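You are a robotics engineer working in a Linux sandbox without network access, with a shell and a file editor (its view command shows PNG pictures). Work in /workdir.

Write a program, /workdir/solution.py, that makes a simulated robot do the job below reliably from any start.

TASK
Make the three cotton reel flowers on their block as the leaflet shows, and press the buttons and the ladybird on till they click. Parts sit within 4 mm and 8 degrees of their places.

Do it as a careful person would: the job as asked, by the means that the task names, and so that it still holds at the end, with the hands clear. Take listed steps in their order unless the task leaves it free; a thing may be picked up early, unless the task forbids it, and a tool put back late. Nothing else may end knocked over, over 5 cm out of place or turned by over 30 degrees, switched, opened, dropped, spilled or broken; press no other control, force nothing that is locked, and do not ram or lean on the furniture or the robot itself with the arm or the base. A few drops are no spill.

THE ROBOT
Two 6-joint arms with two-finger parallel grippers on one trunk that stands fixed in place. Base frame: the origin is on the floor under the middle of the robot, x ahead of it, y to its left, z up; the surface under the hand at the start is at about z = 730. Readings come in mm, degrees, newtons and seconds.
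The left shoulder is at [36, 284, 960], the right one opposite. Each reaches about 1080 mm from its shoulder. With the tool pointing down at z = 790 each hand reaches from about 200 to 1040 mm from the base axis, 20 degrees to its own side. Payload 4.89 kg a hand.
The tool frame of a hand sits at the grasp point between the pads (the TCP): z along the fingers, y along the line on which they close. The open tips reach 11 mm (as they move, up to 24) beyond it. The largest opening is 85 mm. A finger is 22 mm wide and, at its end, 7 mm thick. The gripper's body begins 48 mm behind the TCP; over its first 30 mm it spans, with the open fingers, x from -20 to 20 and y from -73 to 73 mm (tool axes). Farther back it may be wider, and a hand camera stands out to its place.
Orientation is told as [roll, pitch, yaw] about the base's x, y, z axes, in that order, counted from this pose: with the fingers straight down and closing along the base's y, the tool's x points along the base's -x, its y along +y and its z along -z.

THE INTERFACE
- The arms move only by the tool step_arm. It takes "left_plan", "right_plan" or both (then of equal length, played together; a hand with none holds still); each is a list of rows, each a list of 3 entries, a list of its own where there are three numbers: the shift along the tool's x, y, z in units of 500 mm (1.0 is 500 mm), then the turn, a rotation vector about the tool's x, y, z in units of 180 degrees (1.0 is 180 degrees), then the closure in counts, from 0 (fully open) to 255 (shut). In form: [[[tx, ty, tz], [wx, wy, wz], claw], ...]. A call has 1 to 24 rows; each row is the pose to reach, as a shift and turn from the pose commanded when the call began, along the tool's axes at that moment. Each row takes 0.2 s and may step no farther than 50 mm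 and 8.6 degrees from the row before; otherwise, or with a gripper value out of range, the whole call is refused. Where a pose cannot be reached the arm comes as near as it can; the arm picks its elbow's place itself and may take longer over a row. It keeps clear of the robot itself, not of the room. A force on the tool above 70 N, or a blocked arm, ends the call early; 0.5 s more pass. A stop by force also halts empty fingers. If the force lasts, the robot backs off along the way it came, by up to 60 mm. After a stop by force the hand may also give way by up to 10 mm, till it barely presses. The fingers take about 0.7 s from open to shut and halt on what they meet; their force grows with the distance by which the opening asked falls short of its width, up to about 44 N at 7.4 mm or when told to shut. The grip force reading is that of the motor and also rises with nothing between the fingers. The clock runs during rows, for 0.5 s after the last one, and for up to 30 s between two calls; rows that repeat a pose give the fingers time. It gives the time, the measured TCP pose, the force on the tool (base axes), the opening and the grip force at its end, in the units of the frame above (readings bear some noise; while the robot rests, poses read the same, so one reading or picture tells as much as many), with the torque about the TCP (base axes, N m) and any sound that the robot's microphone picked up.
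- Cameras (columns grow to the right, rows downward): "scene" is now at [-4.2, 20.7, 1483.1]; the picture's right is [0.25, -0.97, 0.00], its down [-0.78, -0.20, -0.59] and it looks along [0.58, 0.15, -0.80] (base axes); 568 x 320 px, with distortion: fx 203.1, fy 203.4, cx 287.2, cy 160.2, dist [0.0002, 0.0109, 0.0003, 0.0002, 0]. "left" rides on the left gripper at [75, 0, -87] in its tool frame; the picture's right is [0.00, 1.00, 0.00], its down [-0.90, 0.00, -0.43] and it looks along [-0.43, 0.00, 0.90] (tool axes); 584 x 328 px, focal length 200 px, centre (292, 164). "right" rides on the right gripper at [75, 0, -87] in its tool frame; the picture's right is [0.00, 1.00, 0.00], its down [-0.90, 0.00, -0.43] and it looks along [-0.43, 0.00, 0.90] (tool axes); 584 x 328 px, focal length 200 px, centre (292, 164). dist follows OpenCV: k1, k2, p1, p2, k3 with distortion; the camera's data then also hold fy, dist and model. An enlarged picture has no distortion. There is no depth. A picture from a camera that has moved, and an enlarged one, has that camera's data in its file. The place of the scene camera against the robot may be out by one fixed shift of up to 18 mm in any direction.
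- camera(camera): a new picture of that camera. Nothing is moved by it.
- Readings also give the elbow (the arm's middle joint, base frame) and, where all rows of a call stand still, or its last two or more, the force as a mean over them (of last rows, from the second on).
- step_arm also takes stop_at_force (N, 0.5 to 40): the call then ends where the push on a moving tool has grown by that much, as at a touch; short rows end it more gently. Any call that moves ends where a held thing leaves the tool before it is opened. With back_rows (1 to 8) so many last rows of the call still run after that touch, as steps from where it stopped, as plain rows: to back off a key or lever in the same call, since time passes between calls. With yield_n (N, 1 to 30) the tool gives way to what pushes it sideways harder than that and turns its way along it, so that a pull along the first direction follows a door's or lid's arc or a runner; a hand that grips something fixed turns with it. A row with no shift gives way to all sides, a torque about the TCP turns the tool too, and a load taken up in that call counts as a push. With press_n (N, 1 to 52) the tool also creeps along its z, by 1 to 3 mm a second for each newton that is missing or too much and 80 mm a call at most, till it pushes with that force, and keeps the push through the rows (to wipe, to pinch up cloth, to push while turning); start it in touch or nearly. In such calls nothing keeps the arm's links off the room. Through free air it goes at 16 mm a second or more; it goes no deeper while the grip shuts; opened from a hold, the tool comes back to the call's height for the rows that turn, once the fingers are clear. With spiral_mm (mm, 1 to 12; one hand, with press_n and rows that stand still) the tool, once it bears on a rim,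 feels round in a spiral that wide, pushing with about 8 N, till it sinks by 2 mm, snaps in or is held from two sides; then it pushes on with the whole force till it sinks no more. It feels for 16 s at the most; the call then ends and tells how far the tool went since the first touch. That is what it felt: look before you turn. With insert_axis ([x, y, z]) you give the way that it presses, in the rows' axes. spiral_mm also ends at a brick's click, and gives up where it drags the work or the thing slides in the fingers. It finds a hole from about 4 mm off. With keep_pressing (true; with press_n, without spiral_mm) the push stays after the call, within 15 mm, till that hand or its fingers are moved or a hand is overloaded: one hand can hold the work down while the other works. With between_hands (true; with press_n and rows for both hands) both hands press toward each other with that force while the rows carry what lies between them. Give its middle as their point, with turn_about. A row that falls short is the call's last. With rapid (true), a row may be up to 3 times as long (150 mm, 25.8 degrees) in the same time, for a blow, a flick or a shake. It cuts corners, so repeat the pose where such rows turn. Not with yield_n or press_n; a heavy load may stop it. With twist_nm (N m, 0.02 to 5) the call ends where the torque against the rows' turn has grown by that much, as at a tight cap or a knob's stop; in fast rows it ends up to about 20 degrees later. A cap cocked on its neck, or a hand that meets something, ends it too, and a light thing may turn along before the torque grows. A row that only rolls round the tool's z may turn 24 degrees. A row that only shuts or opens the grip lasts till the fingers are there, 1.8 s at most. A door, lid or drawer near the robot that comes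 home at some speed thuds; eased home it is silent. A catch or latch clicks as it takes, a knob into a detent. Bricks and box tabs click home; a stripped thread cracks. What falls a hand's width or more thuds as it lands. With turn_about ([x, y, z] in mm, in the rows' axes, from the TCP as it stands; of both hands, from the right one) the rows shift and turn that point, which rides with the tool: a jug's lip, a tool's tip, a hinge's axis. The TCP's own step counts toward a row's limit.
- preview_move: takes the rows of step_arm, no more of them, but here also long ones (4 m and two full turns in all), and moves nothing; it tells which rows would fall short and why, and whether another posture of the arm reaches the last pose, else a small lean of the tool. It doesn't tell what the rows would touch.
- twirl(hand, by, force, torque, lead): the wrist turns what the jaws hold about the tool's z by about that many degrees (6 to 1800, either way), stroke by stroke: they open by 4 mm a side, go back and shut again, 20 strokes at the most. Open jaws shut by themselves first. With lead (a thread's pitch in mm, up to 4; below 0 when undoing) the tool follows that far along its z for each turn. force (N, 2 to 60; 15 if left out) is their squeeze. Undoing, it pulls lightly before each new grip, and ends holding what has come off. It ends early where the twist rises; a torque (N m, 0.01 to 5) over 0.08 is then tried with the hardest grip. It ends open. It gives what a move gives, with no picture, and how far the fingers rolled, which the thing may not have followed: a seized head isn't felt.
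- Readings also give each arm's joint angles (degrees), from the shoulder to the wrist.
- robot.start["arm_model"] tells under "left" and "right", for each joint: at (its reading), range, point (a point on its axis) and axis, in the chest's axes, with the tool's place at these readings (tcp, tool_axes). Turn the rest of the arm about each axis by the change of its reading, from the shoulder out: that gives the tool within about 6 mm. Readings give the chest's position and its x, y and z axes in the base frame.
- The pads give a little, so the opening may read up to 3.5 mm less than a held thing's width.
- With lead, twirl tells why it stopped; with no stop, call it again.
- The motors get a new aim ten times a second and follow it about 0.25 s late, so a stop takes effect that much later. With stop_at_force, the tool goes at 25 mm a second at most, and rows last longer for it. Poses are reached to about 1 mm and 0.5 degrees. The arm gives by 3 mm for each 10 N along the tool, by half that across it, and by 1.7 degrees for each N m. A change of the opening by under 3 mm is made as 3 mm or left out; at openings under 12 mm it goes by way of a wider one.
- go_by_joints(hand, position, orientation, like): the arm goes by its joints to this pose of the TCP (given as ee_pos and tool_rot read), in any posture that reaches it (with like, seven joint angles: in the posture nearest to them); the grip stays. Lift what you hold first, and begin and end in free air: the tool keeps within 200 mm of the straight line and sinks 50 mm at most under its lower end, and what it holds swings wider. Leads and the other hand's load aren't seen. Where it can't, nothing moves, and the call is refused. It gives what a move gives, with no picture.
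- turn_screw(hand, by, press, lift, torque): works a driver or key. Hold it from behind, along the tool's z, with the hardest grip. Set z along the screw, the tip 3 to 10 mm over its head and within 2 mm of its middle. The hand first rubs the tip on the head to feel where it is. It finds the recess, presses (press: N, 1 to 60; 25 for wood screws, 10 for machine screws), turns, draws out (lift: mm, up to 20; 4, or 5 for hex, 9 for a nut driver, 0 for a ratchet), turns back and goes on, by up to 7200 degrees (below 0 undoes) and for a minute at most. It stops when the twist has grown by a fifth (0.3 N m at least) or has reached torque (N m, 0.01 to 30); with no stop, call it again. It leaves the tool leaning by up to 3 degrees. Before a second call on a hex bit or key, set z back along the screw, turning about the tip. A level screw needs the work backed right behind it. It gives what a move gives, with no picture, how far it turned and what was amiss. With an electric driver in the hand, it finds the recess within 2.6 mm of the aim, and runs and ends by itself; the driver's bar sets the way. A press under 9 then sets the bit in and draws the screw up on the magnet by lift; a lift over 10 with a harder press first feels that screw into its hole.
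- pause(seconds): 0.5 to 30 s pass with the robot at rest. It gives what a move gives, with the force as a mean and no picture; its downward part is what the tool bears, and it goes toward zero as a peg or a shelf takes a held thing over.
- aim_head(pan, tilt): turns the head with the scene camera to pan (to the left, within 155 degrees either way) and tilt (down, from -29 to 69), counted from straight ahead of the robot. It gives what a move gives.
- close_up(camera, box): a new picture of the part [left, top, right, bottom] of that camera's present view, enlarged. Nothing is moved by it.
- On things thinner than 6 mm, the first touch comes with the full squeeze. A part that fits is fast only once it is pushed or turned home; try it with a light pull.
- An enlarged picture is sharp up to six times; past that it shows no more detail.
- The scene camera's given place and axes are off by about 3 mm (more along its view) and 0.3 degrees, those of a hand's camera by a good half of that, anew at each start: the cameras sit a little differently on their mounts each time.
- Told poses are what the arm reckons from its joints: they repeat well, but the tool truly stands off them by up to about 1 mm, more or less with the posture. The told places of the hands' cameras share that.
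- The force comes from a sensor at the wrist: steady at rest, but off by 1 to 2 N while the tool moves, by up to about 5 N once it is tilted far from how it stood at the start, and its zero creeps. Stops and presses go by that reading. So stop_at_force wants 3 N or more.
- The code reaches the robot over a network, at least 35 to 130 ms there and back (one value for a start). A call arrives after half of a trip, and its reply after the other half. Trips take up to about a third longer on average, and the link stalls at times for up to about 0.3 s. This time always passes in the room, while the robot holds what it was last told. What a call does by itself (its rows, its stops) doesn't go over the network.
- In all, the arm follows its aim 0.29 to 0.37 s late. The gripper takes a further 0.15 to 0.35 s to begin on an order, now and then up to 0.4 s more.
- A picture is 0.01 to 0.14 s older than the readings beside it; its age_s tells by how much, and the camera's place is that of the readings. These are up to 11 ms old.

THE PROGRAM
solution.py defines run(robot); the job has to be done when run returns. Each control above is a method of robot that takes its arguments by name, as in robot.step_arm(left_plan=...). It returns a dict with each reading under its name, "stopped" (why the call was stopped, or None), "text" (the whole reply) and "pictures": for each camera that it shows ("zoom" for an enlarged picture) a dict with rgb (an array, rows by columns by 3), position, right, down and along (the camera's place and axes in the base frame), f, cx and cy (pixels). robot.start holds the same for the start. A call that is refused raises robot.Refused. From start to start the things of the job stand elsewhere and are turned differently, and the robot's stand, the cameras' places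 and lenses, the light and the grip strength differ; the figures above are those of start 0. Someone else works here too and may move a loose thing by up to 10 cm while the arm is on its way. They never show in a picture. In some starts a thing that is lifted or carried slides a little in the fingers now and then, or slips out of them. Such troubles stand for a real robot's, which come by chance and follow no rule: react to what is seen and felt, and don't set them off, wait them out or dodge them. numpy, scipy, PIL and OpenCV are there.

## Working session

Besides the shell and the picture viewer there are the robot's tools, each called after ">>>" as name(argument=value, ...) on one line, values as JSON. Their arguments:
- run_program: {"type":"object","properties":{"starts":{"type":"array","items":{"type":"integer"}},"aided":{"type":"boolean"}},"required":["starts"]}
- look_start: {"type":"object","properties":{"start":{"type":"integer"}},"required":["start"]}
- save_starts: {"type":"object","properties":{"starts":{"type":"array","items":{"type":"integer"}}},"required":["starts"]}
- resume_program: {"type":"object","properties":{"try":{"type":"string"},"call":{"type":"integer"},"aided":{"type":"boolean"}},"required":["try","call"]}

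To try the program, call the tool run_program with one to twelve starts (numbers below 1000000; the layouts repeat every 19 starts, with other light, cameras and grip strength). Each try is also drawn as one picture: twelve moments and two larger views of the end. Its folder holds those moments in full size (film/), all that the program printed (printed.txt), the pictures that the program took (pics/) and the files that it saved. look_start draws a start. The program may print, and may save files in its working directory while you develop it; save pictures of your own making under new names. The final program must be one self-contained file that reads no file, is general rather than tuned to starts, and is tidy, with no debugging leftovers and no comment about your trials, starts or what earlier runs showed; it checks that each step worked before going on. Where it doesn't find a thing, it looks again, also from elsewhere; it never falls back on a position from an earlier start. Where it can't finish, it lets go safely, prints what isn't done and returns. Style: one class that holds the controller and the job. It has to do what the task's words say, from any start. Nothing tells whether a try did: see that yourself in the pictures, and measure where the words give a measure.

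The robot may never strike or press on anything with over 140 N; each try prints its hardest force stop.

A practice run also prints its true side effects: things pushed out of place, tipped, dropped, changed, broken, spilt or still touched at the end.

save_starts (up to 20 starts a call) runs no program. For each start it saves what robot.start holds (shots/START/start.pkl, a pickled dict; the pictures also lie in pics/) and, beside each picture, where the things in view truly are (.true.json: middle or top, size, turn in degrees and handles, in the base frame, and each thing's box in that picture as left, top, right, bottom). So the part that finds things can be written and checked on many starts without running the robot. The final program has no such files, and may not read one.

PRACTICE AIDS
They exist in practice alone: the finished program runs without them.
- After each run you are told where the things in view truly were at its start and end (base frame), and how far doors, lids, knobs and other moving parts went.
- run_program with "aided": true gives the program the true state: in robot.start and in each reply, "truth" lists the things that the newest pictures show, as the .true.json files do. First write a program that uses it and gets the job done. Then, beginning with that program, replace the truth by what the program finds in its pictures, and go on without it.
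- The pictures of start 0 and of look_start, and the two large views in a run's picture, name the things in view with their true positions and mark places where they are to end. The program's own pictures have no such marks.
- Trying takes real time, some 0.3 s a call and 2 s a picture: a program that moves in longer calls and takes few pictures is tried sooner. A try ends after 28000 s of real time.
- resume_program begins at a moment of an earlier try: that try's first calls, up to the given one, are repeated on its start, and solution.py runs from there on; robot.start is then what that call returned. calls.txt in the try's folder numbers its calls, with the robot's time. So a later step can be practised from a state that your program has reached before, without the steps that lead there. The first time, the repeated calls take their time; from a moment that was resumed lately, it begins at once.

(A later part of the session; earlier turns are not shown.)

```bash
cd /workdir && sed -n 1,420p src/c_job.py
```

```text
# ---------------------------------------------------------------- the controller and the job

class FlowerMaker:
    """Works with one hand at a time while the other is parked. A step that goes wrong raises RuntimeError."""

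    def __init__(self, robot):
        self.robot = robot
        self.state = robot.start
        self.shoulder = np.add(robot.start["arm_model"]["left"]["point"][0], robot.start["chest position"])
        self.cameras = {name: camera_of(picture) for name, picture in robot.start["pictures"].items()}
        self.mounts = {hand: np.eye(4) for hand in SIDES}
        self.scene_shift = np.zeros(3)
        self.casts = {}
        self.hand, self.opening = "left", WIDE
        self.table, self.doubt, self.wall_margin = 730.0, 25.0, 0.0
        self.block = self.leaflet = None
        self.boards, self.rack, self.standing, self.things = [], [], [], []
        self.parts = leaflet_steps()
        self.part = self.parts[0]
        self.held = None

    # ------------------------------------------------------------ reach and room

    def tcp(self):
        pose = shift(*self.state[self.hand + "_ee_pos"])
        pose[:3, :3] = Rotation.from_euler("xyz", self.state[self.hand + "_tool_rot"], degrees=True).as_matrix()
        return pose @ DOWN

    def arm(self, hand, pose):
        """The arm's posture at a tool pose: wrist roll, stretch and points on its links; None if it has none."""
        mirror = np.array([1.0, SIDES[hand], 1.0])
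        x, _, z, point = pose[:3].T * mirror
        wrist = point - 242 * z
        offset = wrist - self.shoulder
        if norm(offset[:2]) < 200:
            return None
        heading = np.arctan2(offset[1], offset[0]) + np.arcsin(134 / norm(offset[:2]))
        ahead = np.array([np.cos(heading), np.sin(heading), 0])
        across = np.array([-ahead[1], ahead[0], 0])
        link = unit(np.cross(z, across))
        knuckle = wrist - 100 * link
        out, up = (knuckle - self.shoulder) @ ahead, knuckle[2] - self.shoulder[2]
        stretch = np.hypot(out, up)
        if not 140 < stretch < 813 or abs(z @ across) > 0.9:
            return None
        rise = np.arctan2(up, out) + np.arccos((425 ** 2 + stretch ** 2 - 392 ** 2) / (850 * stretch))
        elbow = self.shoulder + 425 * (np.cos(rise) * ahead + np.sin(rise) * UP)
        links = np.vstack([np.linspace(elbow, knuckle + 134 * across, 5),
                           [knuckle + 67 * across, knuckle - 20 * link, wrist + 20 * link, wrist - 20 * z]])
        roll = np.degrees(np.arctan2(np.cross(link, x) @ z, -link @ x)) * SIDES[hand]
        return Record(roll=roll, stretch=stretch, links=links * mirror)

    def obstacles(self, floor=0.0):
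        """All that the arm keeps clear of, as prisms; a floor fills the room up to that height over the table."""
        table, leaflet = self.table, self.leaflet
        prisms = [prism(leaflet, table + floor, 5000),
                  prism(leaflet @ shift(x=FAR_WALL + 100), 3000, self.wall_margin, 100, 2000),
                  prism(leaflet @ shift(y=LEFT_WALL + 100), 3000, self.wall_margin, 2000, 100)]
        prisms += [prism(leaflet @ shift(x=96 + 5.6 * k), table + 22.1 * (k + 1), 0, 96 - 5.6 * k, 210) for k in range(12)]
        prisms += [prism(board, table + BOARD_HEIGHT, 0, 140, 100) for board in self.boards]
        prisms += self.rack + [thing.prism for thing in self.standing + self.things]
        if self.block is not None:
            prisms.append(prism(self.block, self.block[2, 3], 0, 125, 44))
            for part in self.parts:
                if part.placed:
                    seat = self.block @ part.seat
                    prisms.append(prism(seat, seat[2, 3] + part.shape.height, part.shape.radius))
        return np.array(prisms) + self.doubt * np.eye(8)[6]

    def clearance(self, hand, pose, opening, obstacles, load=None):
        """The least gap between the obstacles and the arm at a tool pose; -inf if it can't get there."""
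        arm = self.arm(hand, pose)
        if arm is None or abs(arm.roll) > 174:
            return -np.inf
        spheres = hand_spheres(opening) if load is None else np.vstack([hand_spheres(opening), load])
        points = np.vstack([carry(pose, spheres[:, :3]), arm.links])
        return (gaps(points, obstacles) - np.r_[spheres[:, 3], np.full(len(arm.links), 65)]).min()

    def load(self):
        """The held part as spheres in the tool's frame."""
        if self.held is None:
            return None
        shape = self.held.part.shape
        count = int(shape.height / shape.radius / 2) + 1
        centres = carry(inverse(self.held.grip), np.outer((np.arange(count) + 0.5) * shape.height / count, UP))
        return np.c_[centres, np.full(count, np.hypot(shape.radius, shape.height / count / 2))]

    def awkwardness(self, hand, pose):
        """A cost that grows toward the limits of the arm; inf too near them."""
        arm = self.arm(hand, pose)
        if arm is None or not 150 < arm.stretch < 803 or abs(arm.roll) > 168:
            return np.inf
        return (arm.roll / 120) ** 4 + max(220 - arm.stretch, arm.stretch - 760, 0) / 20

    def strain(self, hand, pose, opening, obstacles, rise):
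        """The cost of working at a pose that is reached from so high above; inf where there is no room."""
        if pose[2, 2] > -0.28:
            return np.inf
        room = self.clearance(hand, shift(z=9) @ pose, opening, obstacles)
        touch = self.clearance(hand, pose, opening, obstacles) if room > 0 else -np.inf
        if touch < -1.5:
            return np.inf
        posture = max(self.awkwardness(hand, pose), self.awkwardness(hand, shift(z=rise) @ pose))
        return (4 - 4 * touch) * (touch < 0.2) + 0.5 * max(10 - room, 0) + posture

    # ------------------------------------------------------------ moving

    def line(self, start, end, stride=45.0):
        """Poses from one to another in steps that a row may take, turning the way the wrist is free to."""
        (tilt, yaw), (last_tilt, last_yaw) = split(start @ DOWN), split(end @ DOWN)
        spin, tip = wrap(last_yaw - yaw), last_tilt - tilt
        first, last = self.arm(self.hand, start), self.arm(self.hand, end)
        if first and last:
            spin += 360 * round((last.roll - first.roll - spin) / 360)
        angle = np.hypot(spin, norm(tip)) + 0.5 * min(abs(spin), norm(tip))
        count = int(max(norm(end[:3, 3] - start[:3, 3]) / stride, angle / 8)) + 1
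        return [shift(*(start + t * (end - start))[:3, 3]) @ turn(*tilt + t * tip) @ turn(z=yaw + t * spin) @ DOWN
                for t in np.arange(1, count + 1) / count]

    def rows(self, base, poses):
        claw, rows, last = round(255 * (1 - self.opening / WIDE)), [], np.zeros(3)
        for pose in poses:
            step = inverse(base) @ pose
            short = rotvec(step)
            last = min((short, short - 360 * unit(short)), key=lambda vector: norm(vector - last))
            rows.append([list(step[:3, 3] / 500), list(last / 180), claw])
        return {self.hand + "_plan": rows}

    def follow(self, poses, **options):
        """Runs through poses; False if something stopped the arm."""
        base = self.tcp()
        for first in range(0, len(poses), 20):
            chunk = poses[first:first + 20]
            self.state = self.robot.step_arm(**self.rows(base, chunk), **options)
            sounds = self.state["text"].partition("heard:")[2].partition("\n")[0]
            if "snap" in sounds or "click" in sounds:
                self.part.loose = False
            if self.held and self.state[self.hand + "_opening"] < self.held.width / 2:
                self.held = None
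                self.part.placed = norm((self.tcp() - self.block @ self.part.seat)[:2, 3]) < 35  # it may be on its seat
                raise RuntimeError("it slipped out of the fingers")
            if self.state["stopped"]:
                return False
            base = chunk[-1]
        return True

    def move(self, goal, stride=45.0, **options):
        return self.follow(self.line(self.tcp(), goal, stride) + [goal], **options)

    def feel(self, goal, stride=4.0, force=5.0):
        """Moves slowly and stops at a touch; gives how far it stayed from the goal."""
        self.move(goal, stride, stop_at_force=force)
        return norm(goal[:3, 3] - self.tcp()[:3, 3])

    def line_up(self, goal):
        """Creeps onto a pose that is near."""
        self.move(goal, 5.0)
        for _ in range(4):
            error = goal[:3, 3] - self.tcp()[:3, 3]
            if norm(error[:2]) < 0.3:
                break
            self.follow([shift(*0.7 * error) @ self.tcp()] * 2)

    def set_opening(self, opening):
        self.opening = opening
        self.follow([self.tcp()] * 2)

    def crossing(self, start, goal, obstacles):
        """The corners of the lowest clear way up, across and down."""
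        opening, load = self.held.width if self.held else self.opening, self.load()
        for height in np.arange(min(start[2, 3], goal[2, 3]), 1250, 20):
            way = [shift(z=max(height - pose[2, 3], 0)) @ pose for pose in (start, goal)]
            if all(self.clearance(self.hand, pose, opening, obstacles, load) > 12 for pose in way[:1] + self.line(*way, 20)):
                return way + [goal]
        return None

    def route(self, goal):
        """The poses of a clear way to a goal that the robot says it can take, or None."""
        start, obstacles = self.tcp(), self.obstacles(floor=55)
        detour = tool((470, 200 * SIDES[self.hand], 1090), 0)
        for stops in ([start, goal], [start, detour, goal]):
            legs = [self.crossing(a, b, obstacles) for a, b in zip(stops, stops[1:])]
            if all(legs):
                corners = [start] + sum(legs, [])
                poses = [pose for a, b in zip(corners, corners[1:]) if not np.allclose(a, b) for pose in self.line(a, b) + [b]]
                if self.allowed(poses + [goal]):
                    return poses + [goal]
        return None

    def allowed(self, poses):
        try:
            reply = self.robot.preview_move(**self.rows(self.tcp(), poses[::-max(len(poses) // 24 + 1, 2)][::-1]))
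        except self.robot.Refused:
            return False
        return "fall short" not in reply["text"]

    def travel(self, goal):
        """Goes to a pose round all obstacles, and feels its way down among the things; False if there is no way."""
        poses = self.route(goal)
        if poses is None:
            return False
        places = np.array([pose[:3, 3] for pose in [self.tcp()] + poses])
        steps, hanging = np.diff(places, axis=0), self.held.part.shape.height if self.held else 0
        sinking = (steps[:, 2] < -1 - 0.3 * norm(steps)) & (places[1:, 2] - hanging < self.table + HEADROOM)
        first = sinking.argmax() if sinking.any() else len(poses)
        fast, slow = poses[:first], poses[first:]
        arrived = self.follow(fast + fast[-1:]) and self.follow(slow, stop_at_force=15)
        if not arrived or norm(self.tcp()[:3, 3] - goal[:3, 3]) > 5:
            self.wall_margin += 15
            raise RuntimeError("the arm was held up on its way")
        return True

    def park(self):
        """Takes the working hand up and back, out of the other's way and of the head camera's view."""
        goal = tool((300, 290 * SIDES[self.hand], 1400), 0)
        if norm(self.tcp()[:3, 3] - goal[:3, 3]) < 10 or self.leaflet is not None and self.travel(goal):
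            return
        x, y, z = self.tcp()[:3, 3]
        if z < 980:
            self.feel(shift(z=980 - z) @ self.tcp(), 5.0, 15.0)
        self.move(tool((min(x, 500), np.clip(y, -350, 350), 1150), 0))
        self.move(goal)

    def use(self, hand):
        if hand != self.hand:
            self.park()
            self.hand, self.opening = hand, WIDE

    # ------------------------------------------------------------ looking

    def view(self, point=None, half=None, camera=None):
        """A view from the working hand: the whole one, or one enlarged to so many mm round a point."""
        camera = camera or self.hand
        lens = self.cameras[camera]
        if camera in SIDES:
            lens.pose = self.tcp() @ MOUNT @ self.mounts[camera]
        if point is None:
            view = make_view(self.robot.camera(camera=camera)["pictures"][camera])
        else:
            size = self.robot.start["pictures"][camera]["rgb"].shape[1::-1]
            reach = np.array([1.78, 1]) * half * lens.focal / max(depth_of(lens, point), 50)
            centre = np.clip(project(lens, point), 0, size)
            box = np.clip([centre - reach, centre + reach], 0, size).ravel().tolist()
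            view = make_view(self.robot.close_up(camera=camera, box=box)["pictures"]["zoom"])
        if camera in SIDES:
            view.pose[:3, 3] = self.tcp()[:3, 3] - view.pose[:3, :3] @ inverse(MOUNT)[:3, 3]
            view.pose = view.pose @ self.mounts[camera]
        else:
            view.pose[:3, 3] += self.scene_shift
        view.tint -= self.casts.get(camera, 0)
        return view

    def balance(self, camera, views):
        cast = colour_cast(views)
        self.casts[camera] = self.casts.get(camera, 0) + cast
        for view in views:
            view.tint -= cast

    def viewpoints(self, point, spots, liking):
        """Sets of clear tool poses that have a point at these spots, or as much farther off as is needed."""
        obstacles, load = self.obstacles(), self.load()
        screens = obstacles[(norm(obstacles[:, :2] - point[:2]) > 20) | (obstacles[:, 7] < point[2])]
        opening = self.held.width if self.held else WIDE
        leans = [upright(self.tcp() @ DOWN) @ DOWN @ turn(y=lean) for lean in (0, 25, -20)]
        options = []
        for number, first in enumerate(leans if liking is None else [liking] + leans[:1]):
            for spin, scale in itertools.product(range(-150, 181, 30), (1, 1.25, 1.55, 1.9, 2.3, 2.8)):
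                aim = shift(*point) @ turn(z=spin) @ shift(*-first[:3, 3]) @ first
                poses = [aim @ shift(*-CAMERA_PLACE - (spot - CAMERA_PLACE) * scale) for spot in spots]
                if all(self.clearance(self.hand, pose, opening, obstacles, load) > 14 for pose in poses):
                    sights = [np.linspace(point, carry(pose, CAMERA_PLACE), 25)[4:] for pose in poses]
                    hidden = sum(gaps(sight, screens).min() < 6 for sight in sights)
                    cost = 3 * scale + abs(spin) / 100 + 2 * bool(number) + 2 * hidden
                    options.append((cost + max(self.awkwardness(self.hand, pose) for pose in poses), poses))
        return [poses for _, poses in ranked(options)]

    def visit(self, point, spots, liking=None):
        """Takes the hand to places from which its camera sees a point, and yields at each."""
        seen = 0
        for poses in self.viewpoints(point, spots, liking)[:8]:
            for pose in sorted(poses, key=lambda p: norm(p[:3, 3] - self.tcp()[:3, 3])):
                if not self.travel(pose):
                    break
                seen += 1
                yield
            if seen >= len(spots):
                return

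    def look(self, point, half, spots=AROUND):
        """Views of a point from several places, with whichever empty hand can get there."""
        for hand in sorted(SIDES, key=lambda name: (130 - point[1]) * SIDES[name] - 300 * (name == self.hand)):
            self.use(hand)
            self.opening = WIDE
            views = [self.view(point, half) for _ in self.visit(point, spots)]
            if len(views) >= 2:
                return views
        raise RuntimeError("no hand can look at it")

    def overview(self):
        """The table from above, put together from views of the head camera."""
        self.park()
        tiles = [self.view(np.array([540, y, self.table]), 240, "scene") for y in (560, 280, 0, -260)]
        if "scene" not in self.casts:
            self.balance("scene", tiles)
        return mosaic(tiles, self.table)

    def distant_leaves(self, view):
        found = clumps(view, "green", self.table + BLOCK_HEIGHT, table_mask(view, self.leaflet))
        return [leaf for leaf in found if 45 < leaf.area < 220 and max(leaf.box[1]) < 35]

    def loose_things(self, view):
        """The coloured things that a view shows on the table, apart from the parts that are fitted."""
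        free = table_mask(view, self.leaflet)
        for part in self.parts:
            if part.placed:
                radius = part.shape.radius + 9
                blank(free, view, carry(self.block @ part.seat, lathe([(radius, -4), (radius, part.shape.height + 4)])))
        found = [clump for colour in HUES for clump in clumps(view, colour, self.table + 14, free, 4.0)]
        return [size_up(clump, self.table) for clump in found
                if clump.vivid > 0.19 and clump.area > 120 and (clump.colour != "green" or max(clump.box[1]) > 50)]

    def survey(self, view=None):
        """Notes where the block and the loose things are now."""
        view = view or self.overview()
        block, count = match_leaves(self.distant_leaves(view), self.block)
        if count > 5.5 and (self.block is None or norm(carry(block, LEAVES) - carry(self.block, LEAVES)).max() > 20):
            self.block = block
        self.things = self.loose_things(view)

    def map_room(self):
        """Finds the leaflet, which also tells where the walls are, the two boards and the rack of stems."""
        view = self.overview()
        self.leaflet = find_leaflet(view, self.table)
        self.boards = find_boards(view, self.leaflet)
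        self.survey(view)
        self.standing = [thing for thing in self.things if thing.foot is not None]
        feet = [thing.foot - self.leaflet[:3, 3] for thing in self.standing]
        self.rack = [prism(shift(*foot) @ self.leaflet, self.table + RACK_HEIGHT, 4, 15, 32) for foot in feet]

    def find_block(self, views):
        """Measures the block by its leaves, wherever it has gone; False if they don't show."""
        leaves = [whole_leaves(view, self.table + BLOCK_HEIGHT) for view in views]
        block, every = self.block, sum(leaves, [])
        if block is None or len(pair_leaves(every, block, 5)) < 0.7 * len(every):
            matches = [match_leaves(some, block) for some in leaves]
            block, count = max(matches, key=lambda match: match[1], default=(None, 0))
            if count < 5.5:
                return False
        pairs = pair_leaves(every, block, 5)
        if len(pairs) < 3:
            return False
        fit = least_squares(lambda by: np.r_[leaf_misses(pairs, block @ shift(*by[:2]) @ turn(z=by[2])), 0.05 * by],
                            np.zeros(3), loss="soft_l1", f_scale=0.3).x
        self.block = block @ shift(*fit[:2]) @ turn(z=fit[2])
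        return True

    def calibrate(self, hand):
        """Finds how a hand's camera sits on its mount from views of the block; False if they disagree."""
        self.use(hand)
        centre, side, views = self.block[:3, 3], SIDES[hand], []
        for yaw, lean in ((0, -25), (0, 0), (-60 * side, 25), (-100 * side, 0), (100 * side, 0), (120 * side, 25)):
            for pose in (tool(centre, yaw * share, lean) @ shift(z=-far) for far in (110, 170) for share in (1, 0.6)):
                clear = self.clearance(self.hand, pose, WIDE, self.obstacles()) > 14
                if clear and self.awkwardness(self.hand, pose) < 3 and self.travel(pose):
                    views.append(self.view(centre, 120))
                    break
        if len(views) < 3:
            return False
        self.balance(self.hand, views)
        leaves = [whole_leaves(view, centre[2]) for view in views]
        block, count = max(map(match_leaves, leaves), key=lambda match: match[1])
        pairs = pair_leaves(sum(leaves, []), block, 12) if count > 5 else []
        if len(pairs) < 15:
            return False
        told = [view.pose for view in views]

        def misfit(x):
            for view, pose in zip(views, told):
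                view.pose = pose @ shift(*x[:3]) @ turn(*x[3:6])
            return np.r_[leaf_misses(pairs, block @ shift(*x[6:9]) @ turn(z=x[9])), 0.1 * x[:3], x[3:6], 0.3 * x[8]]

        x = least_squares(misfit, np.zeros(10), loss="soft_l1", f_scale=0.3).x
        if np.percentile(abs(misfit(x)), 85) > 0.6:
            return False
        self.mounts[self.hand] = self.mounts[self.hand] @ shift(*x[:3]) @ turn(*x[3:6])
        self.block = block @ shift(*x[6:9]) @ turn(z=x[9])
        self.table = self.block[2, 3] - BLOCK_HEIGHT
        return True

    def align_scene(self):
        """Finds the shift of the head camera that lays its view of the leaves on the measured block; False if none does."""
        leaves = self.distant_leaves(self.overview())
        block, count = match_leaves(leaves)
        if count < 5.5:
            return False
        pairs, view = pair_leaves(leaves, block, 5), leaves[0].view
        told = view.pose

        def misfit(by):
            view.pose = shift(*by) @ told
            return np.r_[leaf_misses(pairs, self.block), 0.05 * by]

        by = least_squares(misfit, np.zeros(3), loss="soft_l1").x
        if norm(by) > 35:
            return False
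        self.scene_shift, self.doubt = self.scene_shift + by, 0.0
        return True

    def sweep(self):
        """Yields wide views of the whole table from the hand cameras."""
        for y, x in itertools.product((0, -260, -420, 260, 480), (-200, -20)):
            point = carry(self.leaflet, (x, y, 0))
            self.use("left" if point[1] > 130 else "right")
            self.opening = WIDE
            for _ in self.visit(point + 130 * UP, AROUND[:1] * (0.3, 0, 1)):
                yield self.view()

    def prepare(self):
        """Finds the block and tunes all three cameras on it."""
```

```bash
cd /workdir && sed -n 421,840p src/c_job.py
```

```text
        self.use("right")
        for _ in range(3):
            self.map_room()
            found = self.block is not None or any(self.find_block([view]) for view in self.sweep())
            if found and self.calibrate("right") and self.calibrate("left") and self.align_scene():
                self.map_room()
                return
        raise RuntimeError("the block was not found")

    # ------------------------------------------------------------ finding a part

    def sightings(self, shape):
        """Yields the things that may be a part: from memory, from a new survey, then from the hand cameras."""
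        def likeliest(things, count, limit):
            return [thing for cost, thing in ranked((unlikeness(t, shape), t) for t in things)[:count] if cost < limit]

        yield from likeliest(self.things, 1, 1.4)
        self.survey()
        yield from likeliest(self.things, 3, 1.4)
        tried = []
        for view in self.sweep():
            for thing in likeliest(self.loose_things(view), 2, 1.8):
                if all(norm(thing.middle - other) > 25 for other in tried):
                    tried.append(thing.middle)
                    yield thing
        yield from likeliest(self.things, 3, np.inf)

    def examine(self, shape, near):
        """The pose of a loose part of this shape near a point, or None."""
        for _ in range(3):
            if shape.kind == "stem":
                views = self.look(near, 100, CAMERA_PLACE + 1.4 * (AROUND - CAMERA_PLACE))
                pose, quality = trace_stem(shape, views, near, self.table)
            else:
                views = self.look(near, shape.radius + 26)
                pose, quality = search(shape, views, near)
            if pose is None:
                return None
            offset, near = middle_of(shape, pose) - near, middle_of(shape, pose)
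            if not -5 < near[2] - self.table < 130 or norm(offset) > 130:
                return None
            if norm(offset) < (30 if shape.kind == "stem" else 20):
                break
        if quality < 0.3:
            return None
        if shape.kind != "stem" and norm(split(pose)[0]) < (9 if shape.radius < 15 else 4):
            level = shift(*near) @ turn(z=split(pose)[1]) @ shift(z=-shape.height / 2)
            pose = refine(shape, level, views, 1.2, (20, 20, 20, 0.01, 0.01, 60))[0]
        return pose

    def locate(self, part):
        """The pose of a loose part; everything else on the table is noted anew as an obstacle."""
        for sighting in self.sightings(part.shape):
            pose = self.examine(part.shape, sighting.middle)
            if pose is not None:
                self.survey()
                middle = middle_of(part.shape, pose)
                self.things = [thing for thing in self.things if thing.colour != sighting.colour or not covers(thing, middle)]
                self.standing = [thing for thing in self.standing if norm((thing.foot - middle)[:2]) > 20]
                return pose
        raise RuntimeError("it was not found")

    # ------------------------------------------------------------ choosing a grip

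    def pickings(self, hand, part, pose, holds):
        """The ways to grip a part where it lies, best first: each with its cost, the part's pose and the grip."""
        shape, obstacles, options, senses = part.shape, self.obstacles(), [], [pose]
        if shape.kind == "reel":  # either end may go on top
            senses = [p for p in (pose, pose @ shift(z=shape.height) @ turn(y=180)) if p[2, 2] > -0.5]
        for sense in senses:
            level = np.degrees(np.arctan2(sense[2, 1], sense[2, 0])) if abs(sense[2, 2]) < 0.99 else 0
            for spin, choice in itertools.product(level + np.arange(0, 360, 11.25), holds):
                grip = turn(z=spin) @ choice.pose
                tcp = sense @ grip
                if abs(tcp[2, 1]) < 0.6:
                    cost = choice.cost + 5 * abs(tcp[2, 1]) + self.strain(hand, tcp, choice.width + 14, obstacles, shape.standoff)
                    cost += 8 * sum(norm((tcp - old)[:3, 3]) < 15 and abs(tcp[:3, 1] @ old[:3, 1]) > 0.95 for old in part.tried)
                    if shape.kind == "ladybird":  # it sits still between the pads by its flanks, or head on
                        cost += np.interp(abs(wrap(spin, 180)), (0, 11, 34, 45, 56, 67.5, 79), (2, 9, 9, 5, 4, 0, 4))
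                    options.append((cost, Record(pose=sense, grip=grip, width=choice.width)))
        return ranked(options)

    def placings(self, hand, part, grip, width):
        """The poses on its seat that a part can be given with this grip, best first."""
        obstacles, seat = self.obstacles(), self.block @ part.seat
        poses = [seat @ turn(z=spin) for spin in np.arange(0, 359, part.shape.period or 15)]
        return ranked((self.strain(hand, pose @ grip, width + 12, obstacles, part.entry + 30), pose) for pose in poses)

    def direct_ways(self, hand, part, pose):
        """The grips with which a hand can take a part from a pose straight to its seat, best first."""
        options = []
        for cost, way in self.pickings(hand, part, pose, part.shape.holds)[:40]:
            options += [(cost + more, way) for more, _ in self.placings(hand, part, way.grip, way.width)[:1]]
            if len(options) >= 8:
                break
        return ranked(options)

    def free_spots(self, part):
        """A few flat places with room round them, near the block, from which a hand can take a part to its seat."""
        spots = [carry(self.leaflet, (x, y, 0)) for x in range(-280, -50, 30) for y in range(-130, 131, 26)]
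        spots += [carry(board, (x, y, BOARD_HEIGHT)) for board in self.boards for x in range(-100, 101, 25) for y in (-55, 0, 55)]
        tall = [obstacle for obstacle in self.obstacles() if obstacle[7] > self.table + BOARD_HEIGHT + 1]
        options = [(norm(spot - self.block[:3, 3]) - 4 * min(room, 90), spot)
                   for spot, room in zip(spots, gaps(np.array(spots), tall)) if room > 45]
        handy = (spot for _, spot in ranked(options)[:24:2] if any(self.direct_ways(hand, part, shift(*spot)) for hand in SIDES))
        return list(itertools.islice(handy, 4))

    def restings(self, hand, shape, way, spots, tilt):
        """The poses in which a part in this grip can be let go at these spots, tipped by so much, best first."""
        axis, obstacles = way.grip[:3, 1] * tilt, self.obstacles()
        rest = max((turn(*axis), turn(*-axis)), key=lambda pose: -(pose @ way.grip)[2, 2])
        rest = shift(z=-min(carry(rest, piece.points)[:, 2].min() for piece in shape.solids)) @ rest
        goals = [shift(*spot) @ turn(z=yaw) @ rest for spot in spots for yaw in range(0, 360, 45)]
        options = ranked((self.strain(hand, goal @ way.grip, way.width + 12, obstacles, 40), goal) for goal in goals)
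        return [goal for cost, goal in options if cost < 8]

    def staging_ways(self, hand, part, pose):
        """Yields grips, each with the poses at which the hand can then set a part down so that it lies better."""
        shape, spots = part.shape, self.free_spots(part)
        ways = self.pickings(hand, part, pose, shape.holds + shape.turning)
        for tilt in range(0, min(int(norm(split(pose)[0])), 80) + 1, 10):
            for _, way in ways[:30]:
                goals = self.restings(hand, shape, way, spots, tilt)
                if goals:
                    yield way, goals

    # ------------------------------------------------------------ handling

    def grip(self, part, way):
        """Closes the fingers on a part where it lies; gives the way back out, or None if the hand can't get there."""
        shape, pose = part.shape, way.pose
        back = shift(*(shape.standoff + part.entry * part.placed) * (pose[:3, 2] if pose[2, 2] > 0.7 else UP))
        self.opening = min(way.width + 14, WIDE)
        if self.route(pose @ way.grip) is None or not self.travel(back @ pose @ way.grip):
            return None
        view = self.view(middle_of(shape, pose), max(shape.radius, shape.height / 2) + 12)
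        seen, share = refine(shape, pose, [view], 2.0, (0.3, 0.3, 0.2, 0.1, 0.1, 1))
        if share < 0.25:
            raise RuntimeError("it has been moved")
        part.tried.append(seen @ way.grip)
        if self.feel(seen @ way.grip) > 2.5:
            raise RuntimeError("the fingers met something on their way down")
        self.set_opening(0)
        if abs(self.state[self.hand + "_opening"] - way.width) > 4:
            raise RuntimeError("the fingers did not close on it")
        self.held = Record(part=part, grip=inverse(seen) @ self.tcp(), width=way.width, origin=seen)
        return back

    def pick(self, part, way):
        """Grips a part and lifts it; False if the hand can't get there."""
        back = self.grip(part, way)
        if back is not None and self.feel(back @ self.tcp(), 5.0, 15.0) > 5:
            raise RuntimeError("it is stuck")
        return back is not None

    def let_go(self, rise):
        width, self.held = self.held.width, None
        self.set_opening(min(width + 12, WIDE))
        self.feel(shift(z=rise) @ self.tcp(), 5.0, 10.0)

    def feel_round(self):
        """Searches in a spiral for the hole or peg that the held part has just missed."""
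        self.follow([self.tcp()] * 2, press_n=5, spiral_mm=5)

    def set_down(self, goals):
        """Lowers the held part toward the first of these poses in reach till it touches down, and lets go."""
        shape, grip = self.held.part.shape, self.held.grip
        for goal in goals[:8]:
            if self.route(goal @ grip) and self.travel(shift(z=shape.standoff) @ goal @ grip):
                self.line_up(shift(z=0.5 * shape.standoff) @ goal @ grip)
                break
        self.feel(shift(z=self.table - 10 - (self.tcp() @ inverse(grip))[2, 3]) @ self.tcp(), 3.0)
        pose = self.tcp() @ inverse(grip)
        if shape.kind == "stem" and pose[2, 2] > 0.9 and pose[2, 3] > self.table + STEM_FOOT + 10:
            self.feel_round()
        self.let_go(shape.standoff)

    def check_grip(self):
        """Measures how the part lies in the fingers."""
        shape, pose = self.held.part.shape, self.tcp() @ inverse(self.held.grip)
        view = self.view(middle_of(shape, pose), max(shape.radius, shape.height / 4) + 14)
        seen, share = fit_held(shape, pose, self.held.grip, view)
        if share < 0.3:
            raise RuntimeError("it sits askew in the fingers")
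        self.held.grip = inverse(seen) @ self.tcp()

    def inspect(self, part, views):
        """The pose of a part on its seat, as these views show it, and how well it suits them."""
        seat, shape = self.block @ part.seat, part.shape
        spins = (0, -shape.period / 3, shape.period / 3) if shape.kind == "flower" else (0,)
        spread = (4, 4, 2, 2, 2, 20 if shape.period else 0.01)
        return max((refine(shape, seat @ turn(z=spin), views, 6.0, spread) for spin in spins), key=lambda fit: fit[1])

    def find_mouth(self, part):
        """Measures where the held part starts to engage: the top of its pin or peg, or the rim of its hole."""
        for _ in range(3):
            options = self.placings(self.hand, part, self.held.grip, self.held.width)
            if not options:
                raise RuntimeError("this grip leaves no room at its seat")
            mouth = carry(self.block @ part.seat, part.entry * UP)
            wide, near = [], []
            for _ in self.visit(mouth, PAST, options[0][1] @ self.held.grip):
                wide.append(self.view(self.block[:3, 3], 135))
                near += [self.view(mouth - 25 * UP, 50)] if part.guide else []
            found = self.find_block(wide)
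            seat = self.block @ part.seat
            if norm(carry(seat, part.entry * UP) - mouth) > 8:
                continue
            if part.guide:
                guide, share = self.inspect(part.guide, near)
                if share > 0.3:
                    return carry(guide, carry(inverse(part.guide.seat) @ part.seat, part.entry * UP))
            elif found:
                return carry(seat, part.entry * UP)
            if not found:
                self.survey()
        if part.guide:
            part.guide.done = False
        raise RuntimeError("its seat was not found")

    def lower(self, part, seat, mouth, offset):
        """Threads the held part on, aiming so far beside the mouth, and takes it down to its seat; False if it missed."""
        aside, engaged = shift(*(mouth - seat[:3, 3])[:2]), min(0.6 * part.entry, 12)

        def at(height):
            return shift(*offset) @ aside @ shift(z=height) @ seat @ self.held.grip

        def height():
            return (self.tcp() - at(0))[2, 3]

        self.line_up(at(part.entry + 4))
        self.feel(at(part.entry - engaged), 1.5, 4.0)
        if height() > part.entry - 0.55 * engaged and not part.guide:  # a stem would give way, but the block holds still
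            self.feel_round()
        if height() > part.entry - 0.55 * engaged:
            self.move(at(part.entry + 6), 3.0)
            return False
        self.held.grip = inverse(aside @ shift(z=height()) @ seat) @ self.tcp()
        if part.shape.kind != "ladybird" and height() > 2:
            self.feel(shift(z=max(height() - 20, 0.4 * height())) @ seat @ self.held.grip, 3.0)
        return True

    def insert(self, part):
        """Takes the held part to its pin, peg or hole and threads it on; gives its pose on the seat."""
        row = [np.array([x, 0, 0]) for x in (0, 1.2, -1.2, 2.4, -2.4)]
        ring = [1.3 * np.array([np.cos(a), np.sin(a), 0]) for a in np.radians([60, 240, 120, 300])]
        for offsets in (row[:1], row, row[:1] + ring):
            mouth = self.find_mouth(part)
            for _, seat in self.placings(self.hand, part, self.held.grip, self.held.width)[:6]:
                above = shift(*mouth - seat[:3, 3] + 18 * UP) @ seat @ self.held.grip
                if self.route(seat @ self.held.grip) and self.travel(above):
                    break
            else:
                raise RuntimeError("there is no way to its seat")
            self.check_grip()
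            facing_tool = upright(self.tcp() @ DOWN)[:3, :3]
            if any(self.lower(part, seat, mouth, facing_tool @ offset) for offset in offsets):
                return seat
        raise RuntimeError("it did not go on")

    def settle(self, part, seat):
        """Pushes the held part down on its seat and lets go. The ladybird would turn between the pads under a push,
        so it is left on its peg for the fingertips."""
        part.placed = True
        if part.shape.kind != "ladybird":
            for force in (5, 10, 16):
                if self.feel(shift(z=-2) @ seat @ self.held.grip, 4.0, force) < 4.5 or part.loose:
                    break
            self.press_home(part)
        self.let_go(part.entry + 25)

    def press_home(self, part):
        """Pushes harder and harder on a button or the ladybird till it has clicked."""
        for force in (10, 18, 28, 38, 50):
            if part.loose:
                self.follow([self.tcp()] * 6, press_n=force)

    def tamp(self, part, pose):
        """Presses a part home with the tips of the shut fingers."""
        top, obstacles = carry(pose, (0, 0, part.shape.height + fingertip(0))), self.obstacles()
        self.opening = 0
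        poses = [tool(top, yaw) for yaw in range(0, 360, 30)]
        for _, goal in ranked((self.strain(self.hand, shift(z=8) @ p, 0, obstacles, 30), p) for p in poses)[:4]:
            if self.travel(shift(z=25) @ goal):
                self.feel(shift(z=-4) @ goal, 2.0)
                self.press_home(part)
                part.loose = False
                self.feel(shift(z=30) @ goal, 5.0, 10.0)
                return

    # ------------------------------------------------------------ the job

    def fit(self, part):
        """One try at taking a part from where it lies to its seat, or else to a better place to take it from."""
        pose = self.locate(part)
        if norm((pose - self.block @ part.seat)[:2, 3]) < 6:
            part.placed = True
            return
        hands = sorted(SIDES, key=lambda hand: hand != self.hand)
        direct = [(cost + 2 * (hand != self.hand), (hand, way)) for hand in hands for cost, way in self.direct_ways(hand, part, pose)[:4]]
        for _, (hand, way) in ranked(direct):
            self.use(hand)
            if self.pick(part, way):
                self.settle(part, self.insert(part))
                return
        for hand in hands:
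            for way, goals in itertools.islice(self.staging_ways(hand, part, pose), 4):
                self.use(hand)
                if self.pick(part, way):
                    self.set_down(goals)
                    self.survey()
                    return
        raise RuntimeError("no hand can take it")

    def measure(self, part):
        """Where a part is on its seat and where it should be, or None if it isn't there. A button turns with its flower."""
        seat, shape = self.block @ part.seat, part.shape
        point = carry(seat, (0, 0, max(shape.height - 30, shape.height / 2)))
        for spots in (PAST, AROUND):
            views = self.look(point, 50, spots)
            pose, share = self.inspect(part, views)
            if share > 0.3:
                marker = part.guide if shape.kind == "button" else part
                yaw = split(pose if marker is part else self.inspect(marker, views)[0])[1]
                twist = wrap(yaw - split(seat)[1], marker.shape.period) if marker.shape.period else 0
                return pose, shift(*seat[:3, 3]) @ turn(z=split(pose)[1] - twist)
            self.find_block(self.look(self.block[:3, 3], 135, PAST))
        return None

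    def trim(self, part, pose, goal):
        """Takes hold of a part on its seat and sets it straight."""
        if part.shape.kind == "button":
            pose = upright(pose)
        part.placed = False
        ways = self.pickings(self.hand, part, pose, part.shape.holds)
        part.placed = True
        for _, way in ways[:4]:
            if self.grip(part, way) is not None:
                self.check_grip()
                self.line_up(shift(z=pose[2, 3] - goal[2, 3]) @ goal @ self.held.grip)
                self.settle(part, goal)
                return

    def check(self, part):
        """Looks at a fitted part, and either passes it, corrects it or takes it for lost."""
        found = self.measure(part)
        if found is None:
            for other in self.parts[self.parts.index(part):]:
                if np.allclose(other.seat[:2, 3], part.seat[:2, 3]):
                    other.placed = other.done = False
                    other.loose = other.shape.kind in CLICKING
            raise RuntimeError("it is not on its seat")
        pose, goal = found
        ends = np.outer((0, part.shape.height), UP)
        offset = norm(carry(pose, ends) - carry(goal, ends + SNAP_TRAVEL * part.loose * UP)).max()
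        angle = norm(rotvec(inverse(goal) @ pose))
        fast = part.shape.kind == "ladybird" and not part.loose
        if (offset > 2.4 or angle > 5) and not fast and part.trims < 3:
            part.trims += 1
            self.trim(part, pose, goal)
        elif part.loose:
            self.tamp(part, pose)
        else:
            part.done, part.askew = True, offset > 4 or angle > 8

    def recover(self):
        """Puts down what the hand holds, gets clear and looks at the table anew."""
        if self.held and self.held.part.placed:
            self.let_go(self.held.part.entry + 25)
        elif self.held:
            shape, spots = self.part.shape, self.free_spots(self.part)
            goals = [] if shape.kind == "stem" else self.restings(self.hand, shape, self.held, spots, 0)[:6]
            self.set_down(goals + [self.held.origin])
        else:
            self.set_opening(min(self.state[self.hand + "_opening"] + 12, WIDE))
            self.feel(shift(z=40) @ self.tcp(), 5.0, 10.0)
        self.survey()

    def attempt(self, name, step, *arguments):
        """Runs a step; False, after saying why, if it went wrong."""
        try:
            step(*arguments)
        except (RuntimeError, self.robot.Refused) as trouble:
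            print(f"{name}: {trouble}")
            return False
        return True

    def work_through(self):
        """Fits and checks the parts in their order, going back to any that has come off; False if one won't go."""
        while not all(part.done for part in self.parts):
            part = self.part = next(part for part in self.parts if not part.done)
            part.tries += 1
            if part.tries > 12:
                return False
            if not self.attempt(part.name, self.check if part.placed else self.fit, part):
                if not any(self.attempt("getting clear", self.recover) for _ in range(3)):
                    return False
        return True

    def build(self):
        if self.attempt("getting ready", self.prepare) and self.work_through():
            for part in self.parts[-len(FLOWERS):]:  # a last look at each finished flower
                part.done = False
            self.work_through()
        if self.held:
            self.attempt("letting go", self.set_down, [])
        self.attempt("parking", self.park)
        undone = [part.name for part in self.parts if part.askew or not part.done]
        print("Not done: " + ", ".join(undone) if undone else "All three flowers and the ladybird are in place.")


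def run(robot):
    FlowerMaker(robot).build()
```

```bash
cd /workdir && cat src/hook.py; cat lg.sh; cat dv.py; cat build.sh; ls runs | tail -20
```

```text
# ======== dev hook
import pickle, time, traceback, functools, sys
np.set_printoptions(suppress=True, precision=1, linewidth=250)
LOG = open('log.txt', 'w'); META = []; DEPTH = [0]; TRUTH = {}; NCALL = [0]; STACK=[]; CARRIED = set()
def log(*a): print('  ' * DEPTH[0] + ' '.join(map(str, a)), file=LOG, flush=True)
def fmt(x):
    if isinstance(x, np.ndarray) and x.shape == (4, 4):
        q = x @ DOWN if x[2, 2] < -0.2 else x
        t, y = split(q); return '<%s %s t%.1f y%.1f>' % ('T' if q is not x else 'P', x[:3, 3], norm(t), y)
    if isinstance(x, Record):
        return getattr(x, 'name', None) or getattr(x, 'kind', None) or ('view' if hasattr(x, 'light') else fmt(x.pose @ x.grip) if hasattr(x, 'grip') else 'rec')
    if isinstance(x, tuple): return '(' + ' '.join(map(fmt, x)) + ')'
    if isinstance(x, list): return '[%d]' % len(x)
    if isinstance(x, (float, np.floating)): return '%.2f' % x
    return str(x)
class Spy:
    def __init__(s, r): s.r = r; s.start = r.start; s.Refused = r.Refused
    def __getattr__(s, n):
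        f = getattr(s.r, n)
        def g(**k):
            NCALL[0] += 1
            try: o = f(**k)
            except s.r.Refused as e: log('REFUSED', n, e); raise
            if n == 'preview_move' and 'fall short' in o['text']: log('PREVIEW', o['text'][:200])
            if n == 'step_arm':
                h = list(k)[0][:-5]; extra = [l for l in o['text'].split('\n') if l.startswith('heard') or 'reach' in l or 'leant' in l or 'first touch' in l]
                if o['stopped'] or extra or 'press_n' in k: log('#%d' % NCALL[0], {a: b for a, b in k.items() if 'plan' not in a}, o[h + '_ee_pos'], 'F', o[h + '_contact_force'], 'op', o[h + '_opening'], (o['stopped'] or '')[:90], extra)
            if n in ('camera', 'close_up'):
                s.last = (list(o['pictures'].values())[0], o.get('truth', []))
                for t in o.get('truth', []):
                    key = t['name']; c = np.array(t['centre'], float)
                    if 'button' in key: continue
                    if key in TRUTH and norm(TRUTH[key] - c) > 6 and not (M[0].held and M[0].held.part.shape.kind in key) and key not in CARRIED: log('!! MOVED', key, TRUTH[key], c, t['tilt'])
                    TRUTH[key] = c
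                    if M[0].held and M[0].held.part.shape.kind in key and (M[0].held.part.name.split()[0] in key): CARRIED.add(key)
                    else: CARRIED.discard(key)
                h = M[0].held
                if h:
                    P = M[0].tcp() @ inverse(h.grip); m = carry(P, (0, -1.4 * (h.part.shape.kind == 'ladybird'), h.part.shape.height / 2)); t = near_truth(h.part.shape, m)
                    if t and (norm(m - t['centre']) > 1.6 or abs(t['tilt'] - norm(split(P)[0])) > 2.5): log('!! SLID', h.part.name, 'tool frame', (t['centre'] - m) @ M[0].tcp()[:3, :3], 'tilt', t['tilt'], '%.0f' % norm(split(P)[0]), 'pic', len(META))
            return o
        return g
M = [None]
def traced(owner, name, quiet=False):
    f = getattr(owner, name) if owner else globals()[name]
    def g(*a, **k):
        b = a[1:] if owner else a
        if not quiet: log('>', name, *map(fmt, b), '#%d' % NCALL[0], M[0].hand); DEPTH[0] += 1
        STACK.append(name)
        try: o = f(*a, **k)
        finally:
            STACK.pop()
            if not quiet: DEPTH[0] -= 1
        if quiet: log('-', name, *map(fmt, b[:3]), '=', fmt(o))
        elif o is not None: log('  =', fmt(o))
        return o
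    if owner: setattr(owner, name, g)
    else: globals()[name] = g
def near_truth(shape, p):
    T = [t for t in M[0].robot.last[1] if shape.kind in t['name'] and (shape.colour in t['name'] or shape.kind == 'ladybird')]
    if not T: return None
    return min(T, key=lambda t: norm(np.array(t['centre']) - p))
def versus(shape, pose):
    if pose is None: return ''
    m = carry(pose, (0, -1.4 * (shape.kind == 'ladybird'), shape.height / 2)); t = near_truth(shape, m)
    if not t: return ''
    return 'err %s tilt %.1f/%d yaw %.1f' % (m - t['centre'], norm(split(pose)[0]), t['tilt'], wrap(split(pose)[1] - t['yaw'], shape.period) if shape.period else 0)
_view = FlowerMaker.view
def view(self, point=None, half=None, camera=None):
    v = _view(self, point, half, camera); pic, truth = self.robot.last
    v.n = len(META)
    META.append(dict(n=v.n, call=NCALL[0], stack=list(STACK), cam=camera or self.hand, png=cv2.imencode('.png', pic['rgb'])[1], pic={k: x for k, x in pic.items() if k != 'rgb'}, pose=v.pose.copy(), cast=self.casts.get(camera or self.hand, 0), truth=truth, tcp=self.tcp(), point=point,
                     held=self.held and (self.held.part.name, self.held.grip.copy()), block=self.block, opening=self.state[self.hand + '_opening']))
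    return v
FlowerMaker.view = view
_refine = refine
def refine(shape, pose, views, *a, **k):
    o = _refine(shape, pose, views, *a, **k)
    if STACK[-1] not in ('search', 'trace_stem', 'fit_held'):
        d = inverse(pose) @ o[0]
        log('~ refine', shape.kind, [v.n for v in views], 'by', middle_of(shape, o[0]) - middle_of(shape, pose), rotvec(d), 'share %.2f' % o[1], versus(shape, o[0]))
    return o
for n in 'prepare survey calibrate fit locate examine pick insert find_mouth lower press_home let_go set_down recover check_grip inspect measure trim check tamp settle'.split():
    if hasattr(FlowerMaker, n): traced(FlowerMaker, n)
for n in 'find_block feel align_scene'.split(): traced(FlowerMaker, n, True)
for n in 'search trace_stem'.split(): traced(None, n, True)
_fit_held = fit_held
def fit_held(shape, pose, grip, view):
    STACK.append('fit_held'); o = _fit_held(shape, pose, grip, view); STACK.pop()
    log('~ held', shape.kind, view.n, 'by', middle_of(shape, o[0]) - middle_of(shape, pose), rotvec(inverse(pose) @ o[0]), 'share %.2f' % o[1], versus(shape, o[0]))
    return o
_travel = FlowerMaker.travel
def travel(self, goal):
    o = _travel(self, goal)
    if not o: log('NO ROUTE', fmt(goal))
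    return o
FlowerMaker.travel = travel
_survey = FlowerMaker.survey
def survey(self, view=None):
    o = _survey(self, view)
    log('  block', fmt(self.block), 'leaflet', fmt(self.leaflet), 'shift', self.scene_shift, 'table %.1f' % self.table)
    log('  things', ' '.join('%s%s%d' % (t.colour[:2], t.middle.round().astype(int)[:2], t.length if t.colour == 'green' else t.area) for t in self.things))
    return o
FlowerMaker.survey = survey
def run(robot):
    M[0] = FlowerMaker(Spy(robot)); t0 = time.time()
    try: M[0].build()
    except Exception: log(traceback.format_exc()); print(traceback.format_exc()[-400:])
    finally:
        pickle.dump(META, open('meta.pkl', 'wb')); log('END calls', NCALL[0], 'pics', len(META), 'clock', M[0].state['clock'], 'real %.0f' % (time.time() - t0))
#!/bin/bash
# lg.sh run pattern nth lines
awk -v p="$2" -v n="${3:-1}" '$0~p{c++} c>=n' runs/$1/log.txt | grep -v "^ *= \|block <P\|things\|> survey" | cut -c1-${5:-175} | head -${4:-40}
import pickle,glob,sys,time
exec(open('/workdir/main.py').read())
np.set_printoptions(suppress=True,precision=2,linewidth=200)
_C={}
def meta(run):
    if run not in _C: _C.clear(); _C[run]=pickle.load(open(glob.glob(f'/workdir/runs/{run}*/meta.pkl')[0],'rb'))
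    return _C[run]
def V(run,n):
    m=meta(run)[n]; rgb=cv2.imdecode(m['png'],1); v=make_view(dict(m['pic'],rgb=rgb)); v.pose=m['pose']; v.tint-=m['cast']; v.rgb=rgb; v.m=m; return v
def bright(im): return cv2.convertScaleAbs(im,alpha=min(2.5,120/max(np.median(im),1)))
def plain(v,w=420):
    im=np.zeros((328,584,3),np.uint8); a=v.rgb[:328,:584,::-1]; im[:a.shape[0],:a.shape[1]]=a
    im=cv2.resize(im,(w,w*328//584),interpolation=cv2.INTER_AREA); cv2.putText(im,str(v.m['n']),(3,14),0,.5,(0,255,255)); return im
def overlay(shape,pose,view,half=None,size=300,reach=.6):
    e=find_edges(shape,pose,view,reach); P=middle_of(shape,pose); c=project(view,P)
    r=(half or max(shape.radius,shape.height/2)*1.5)*view.focal/depth_of(view,P); k=size/2/r
    im=bright(cv2.warpAffine(view.rgb[...,::-1].copy(),np.array([[k,0,size/2-k*c[0]],[0,k,size/2-k*c[1]]]),(size,size),flags=cv2.INTER_CUBIC))
    if e:
        for p,w,m in zip(project(view,carry(pose,e.points)),e.weight,edge_misses([e],pose)):
            cv2.circle(im,tuple(np.round(((p-c)*k+size/2)*16).astype(int)),16,(0,255,0) if w>.5 and abs(m)<.45 else (255,0,0) if w<=.5 else (0,0,255),-1,shift=4)
    return im
def sheet(ims,cols,name='/workdir/pics/m.png'):
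    ims=list(ims)
    while len(ims)%cols: ims.append(ims[0]*0)
    cv2.imwrite(name,np.vstack([np.hstack(ims[i:i+cols]) for i in range(0,len(ims),cols)]))
PARTS={p.name:p for p in leaflet_steps()}
def truth_pose(v,key,shape,near=None):
    T=[t for t in v.m['truth'] if key in t['name']]; t=min(T,key=lambda t:norm(np.array(t['centre'])-(v.m['point'] if near is None else near)))
    return shift(*t['centre'])@turn(z=t['yaw'])@shift(z=-shape.height/2),t
if __name__=='__main__' and len(sys.argv)>2:
    ns=[int(x) for x in sys.argv[2:]]; sheet([plain(V(sys.argv[1],n)) for n in ns],min(3,len(ns)))
#!/bin/bash
cd /workdir; cat src/a_geo.py src/b_vis.py src/c_job.py > main.py
if [ "$1" = final ]; then cp main.py solution.py; else cat main.py src/hook.py > solution.py; fi
python3 -m py_compile solution.py && wc -l solution.py
020_start16
020_start2
020_start3
020_start4
020_start8
021_start8
022_start16
023_start14
024_start10
024_start11
024_start12
024_start13
024_start16
024_start2
024_start3
024_start4
024_start5
024_start7
024_start8
024_start9
```

```bash
cd /workdir && cat runs/024_start7/printed.txt | head -40; grep -n "MOVED\|^> \|slipped" runs/024_start7/log.txt | cut -c1-170 | head -70
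```

```text
ladybird: it slipped out of the fingers
short stem: it has been moved
long stem: it slipped out of the fingers
long stem: it was not found
long stem: it was not found
long stem: it was not found
long stem: it was not found
long stem: it was not found
long stem: it was not found
long stem: it was not found
long stem: it was not found
long stem: it was not found
long stem: it was not found
long stem: it was not found
Not done: long stem, medium stem, pink reel, purple reel, orange reel, pink flower, purple flower, orange flower, button on the pink flower, button on the purple flower, button on the orange flower
1:> prepare #0 left
13:> fit ladybird #58 left
31:> recover #84 right
34:    !! MOVED wooden ladybird [424. -56. 745.] [463. 125. 738.] 156
37:> fit ladybird #92 right
57:    !! MOVED flower block [512. 250. 751.] [502. 205. 751.] 0
58:    !! MOVED wooden ladybird [463. 125. 738.] [435. 118. 737.] 0
61:> fit ladybird #137 right
89:> check ladybird #177 right
100:> check ladybird #187 right
106:> fit short stem #193 right
139:> check short stem #243 left
147:> recover #253 left
152:> check short stem #261 left
158:> fit long stem #268 left
175:> recover #292 left
178:    !! MOVED long green stem [635. 488. 828.] [607. 339. 742.] 90
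181:> fit long stem #300 left
195:> recover #389 left
200:> fit long stem #397 left
214:> recover #485 left
219:> fit long stem #493 left
235:> recover #602 left
240:> fit long stem #610 left
256:> recover #719 left
261:> fit long stem #727 left
275:> recover #816 left
280:> fit long stem #824 left
294:> recover #913 left
299:> fit long stem #921 left
314:> recover #1020 left
319:> fit long stem #1028 left
333:> recover #1116 left
338:> fit long stem #1124 left
353:> recover #1223 left
358:> fit long stem #1231 left
372:> recover #1318 left
377:> fit long stem #1326 left
391:> recover #1415 left
```

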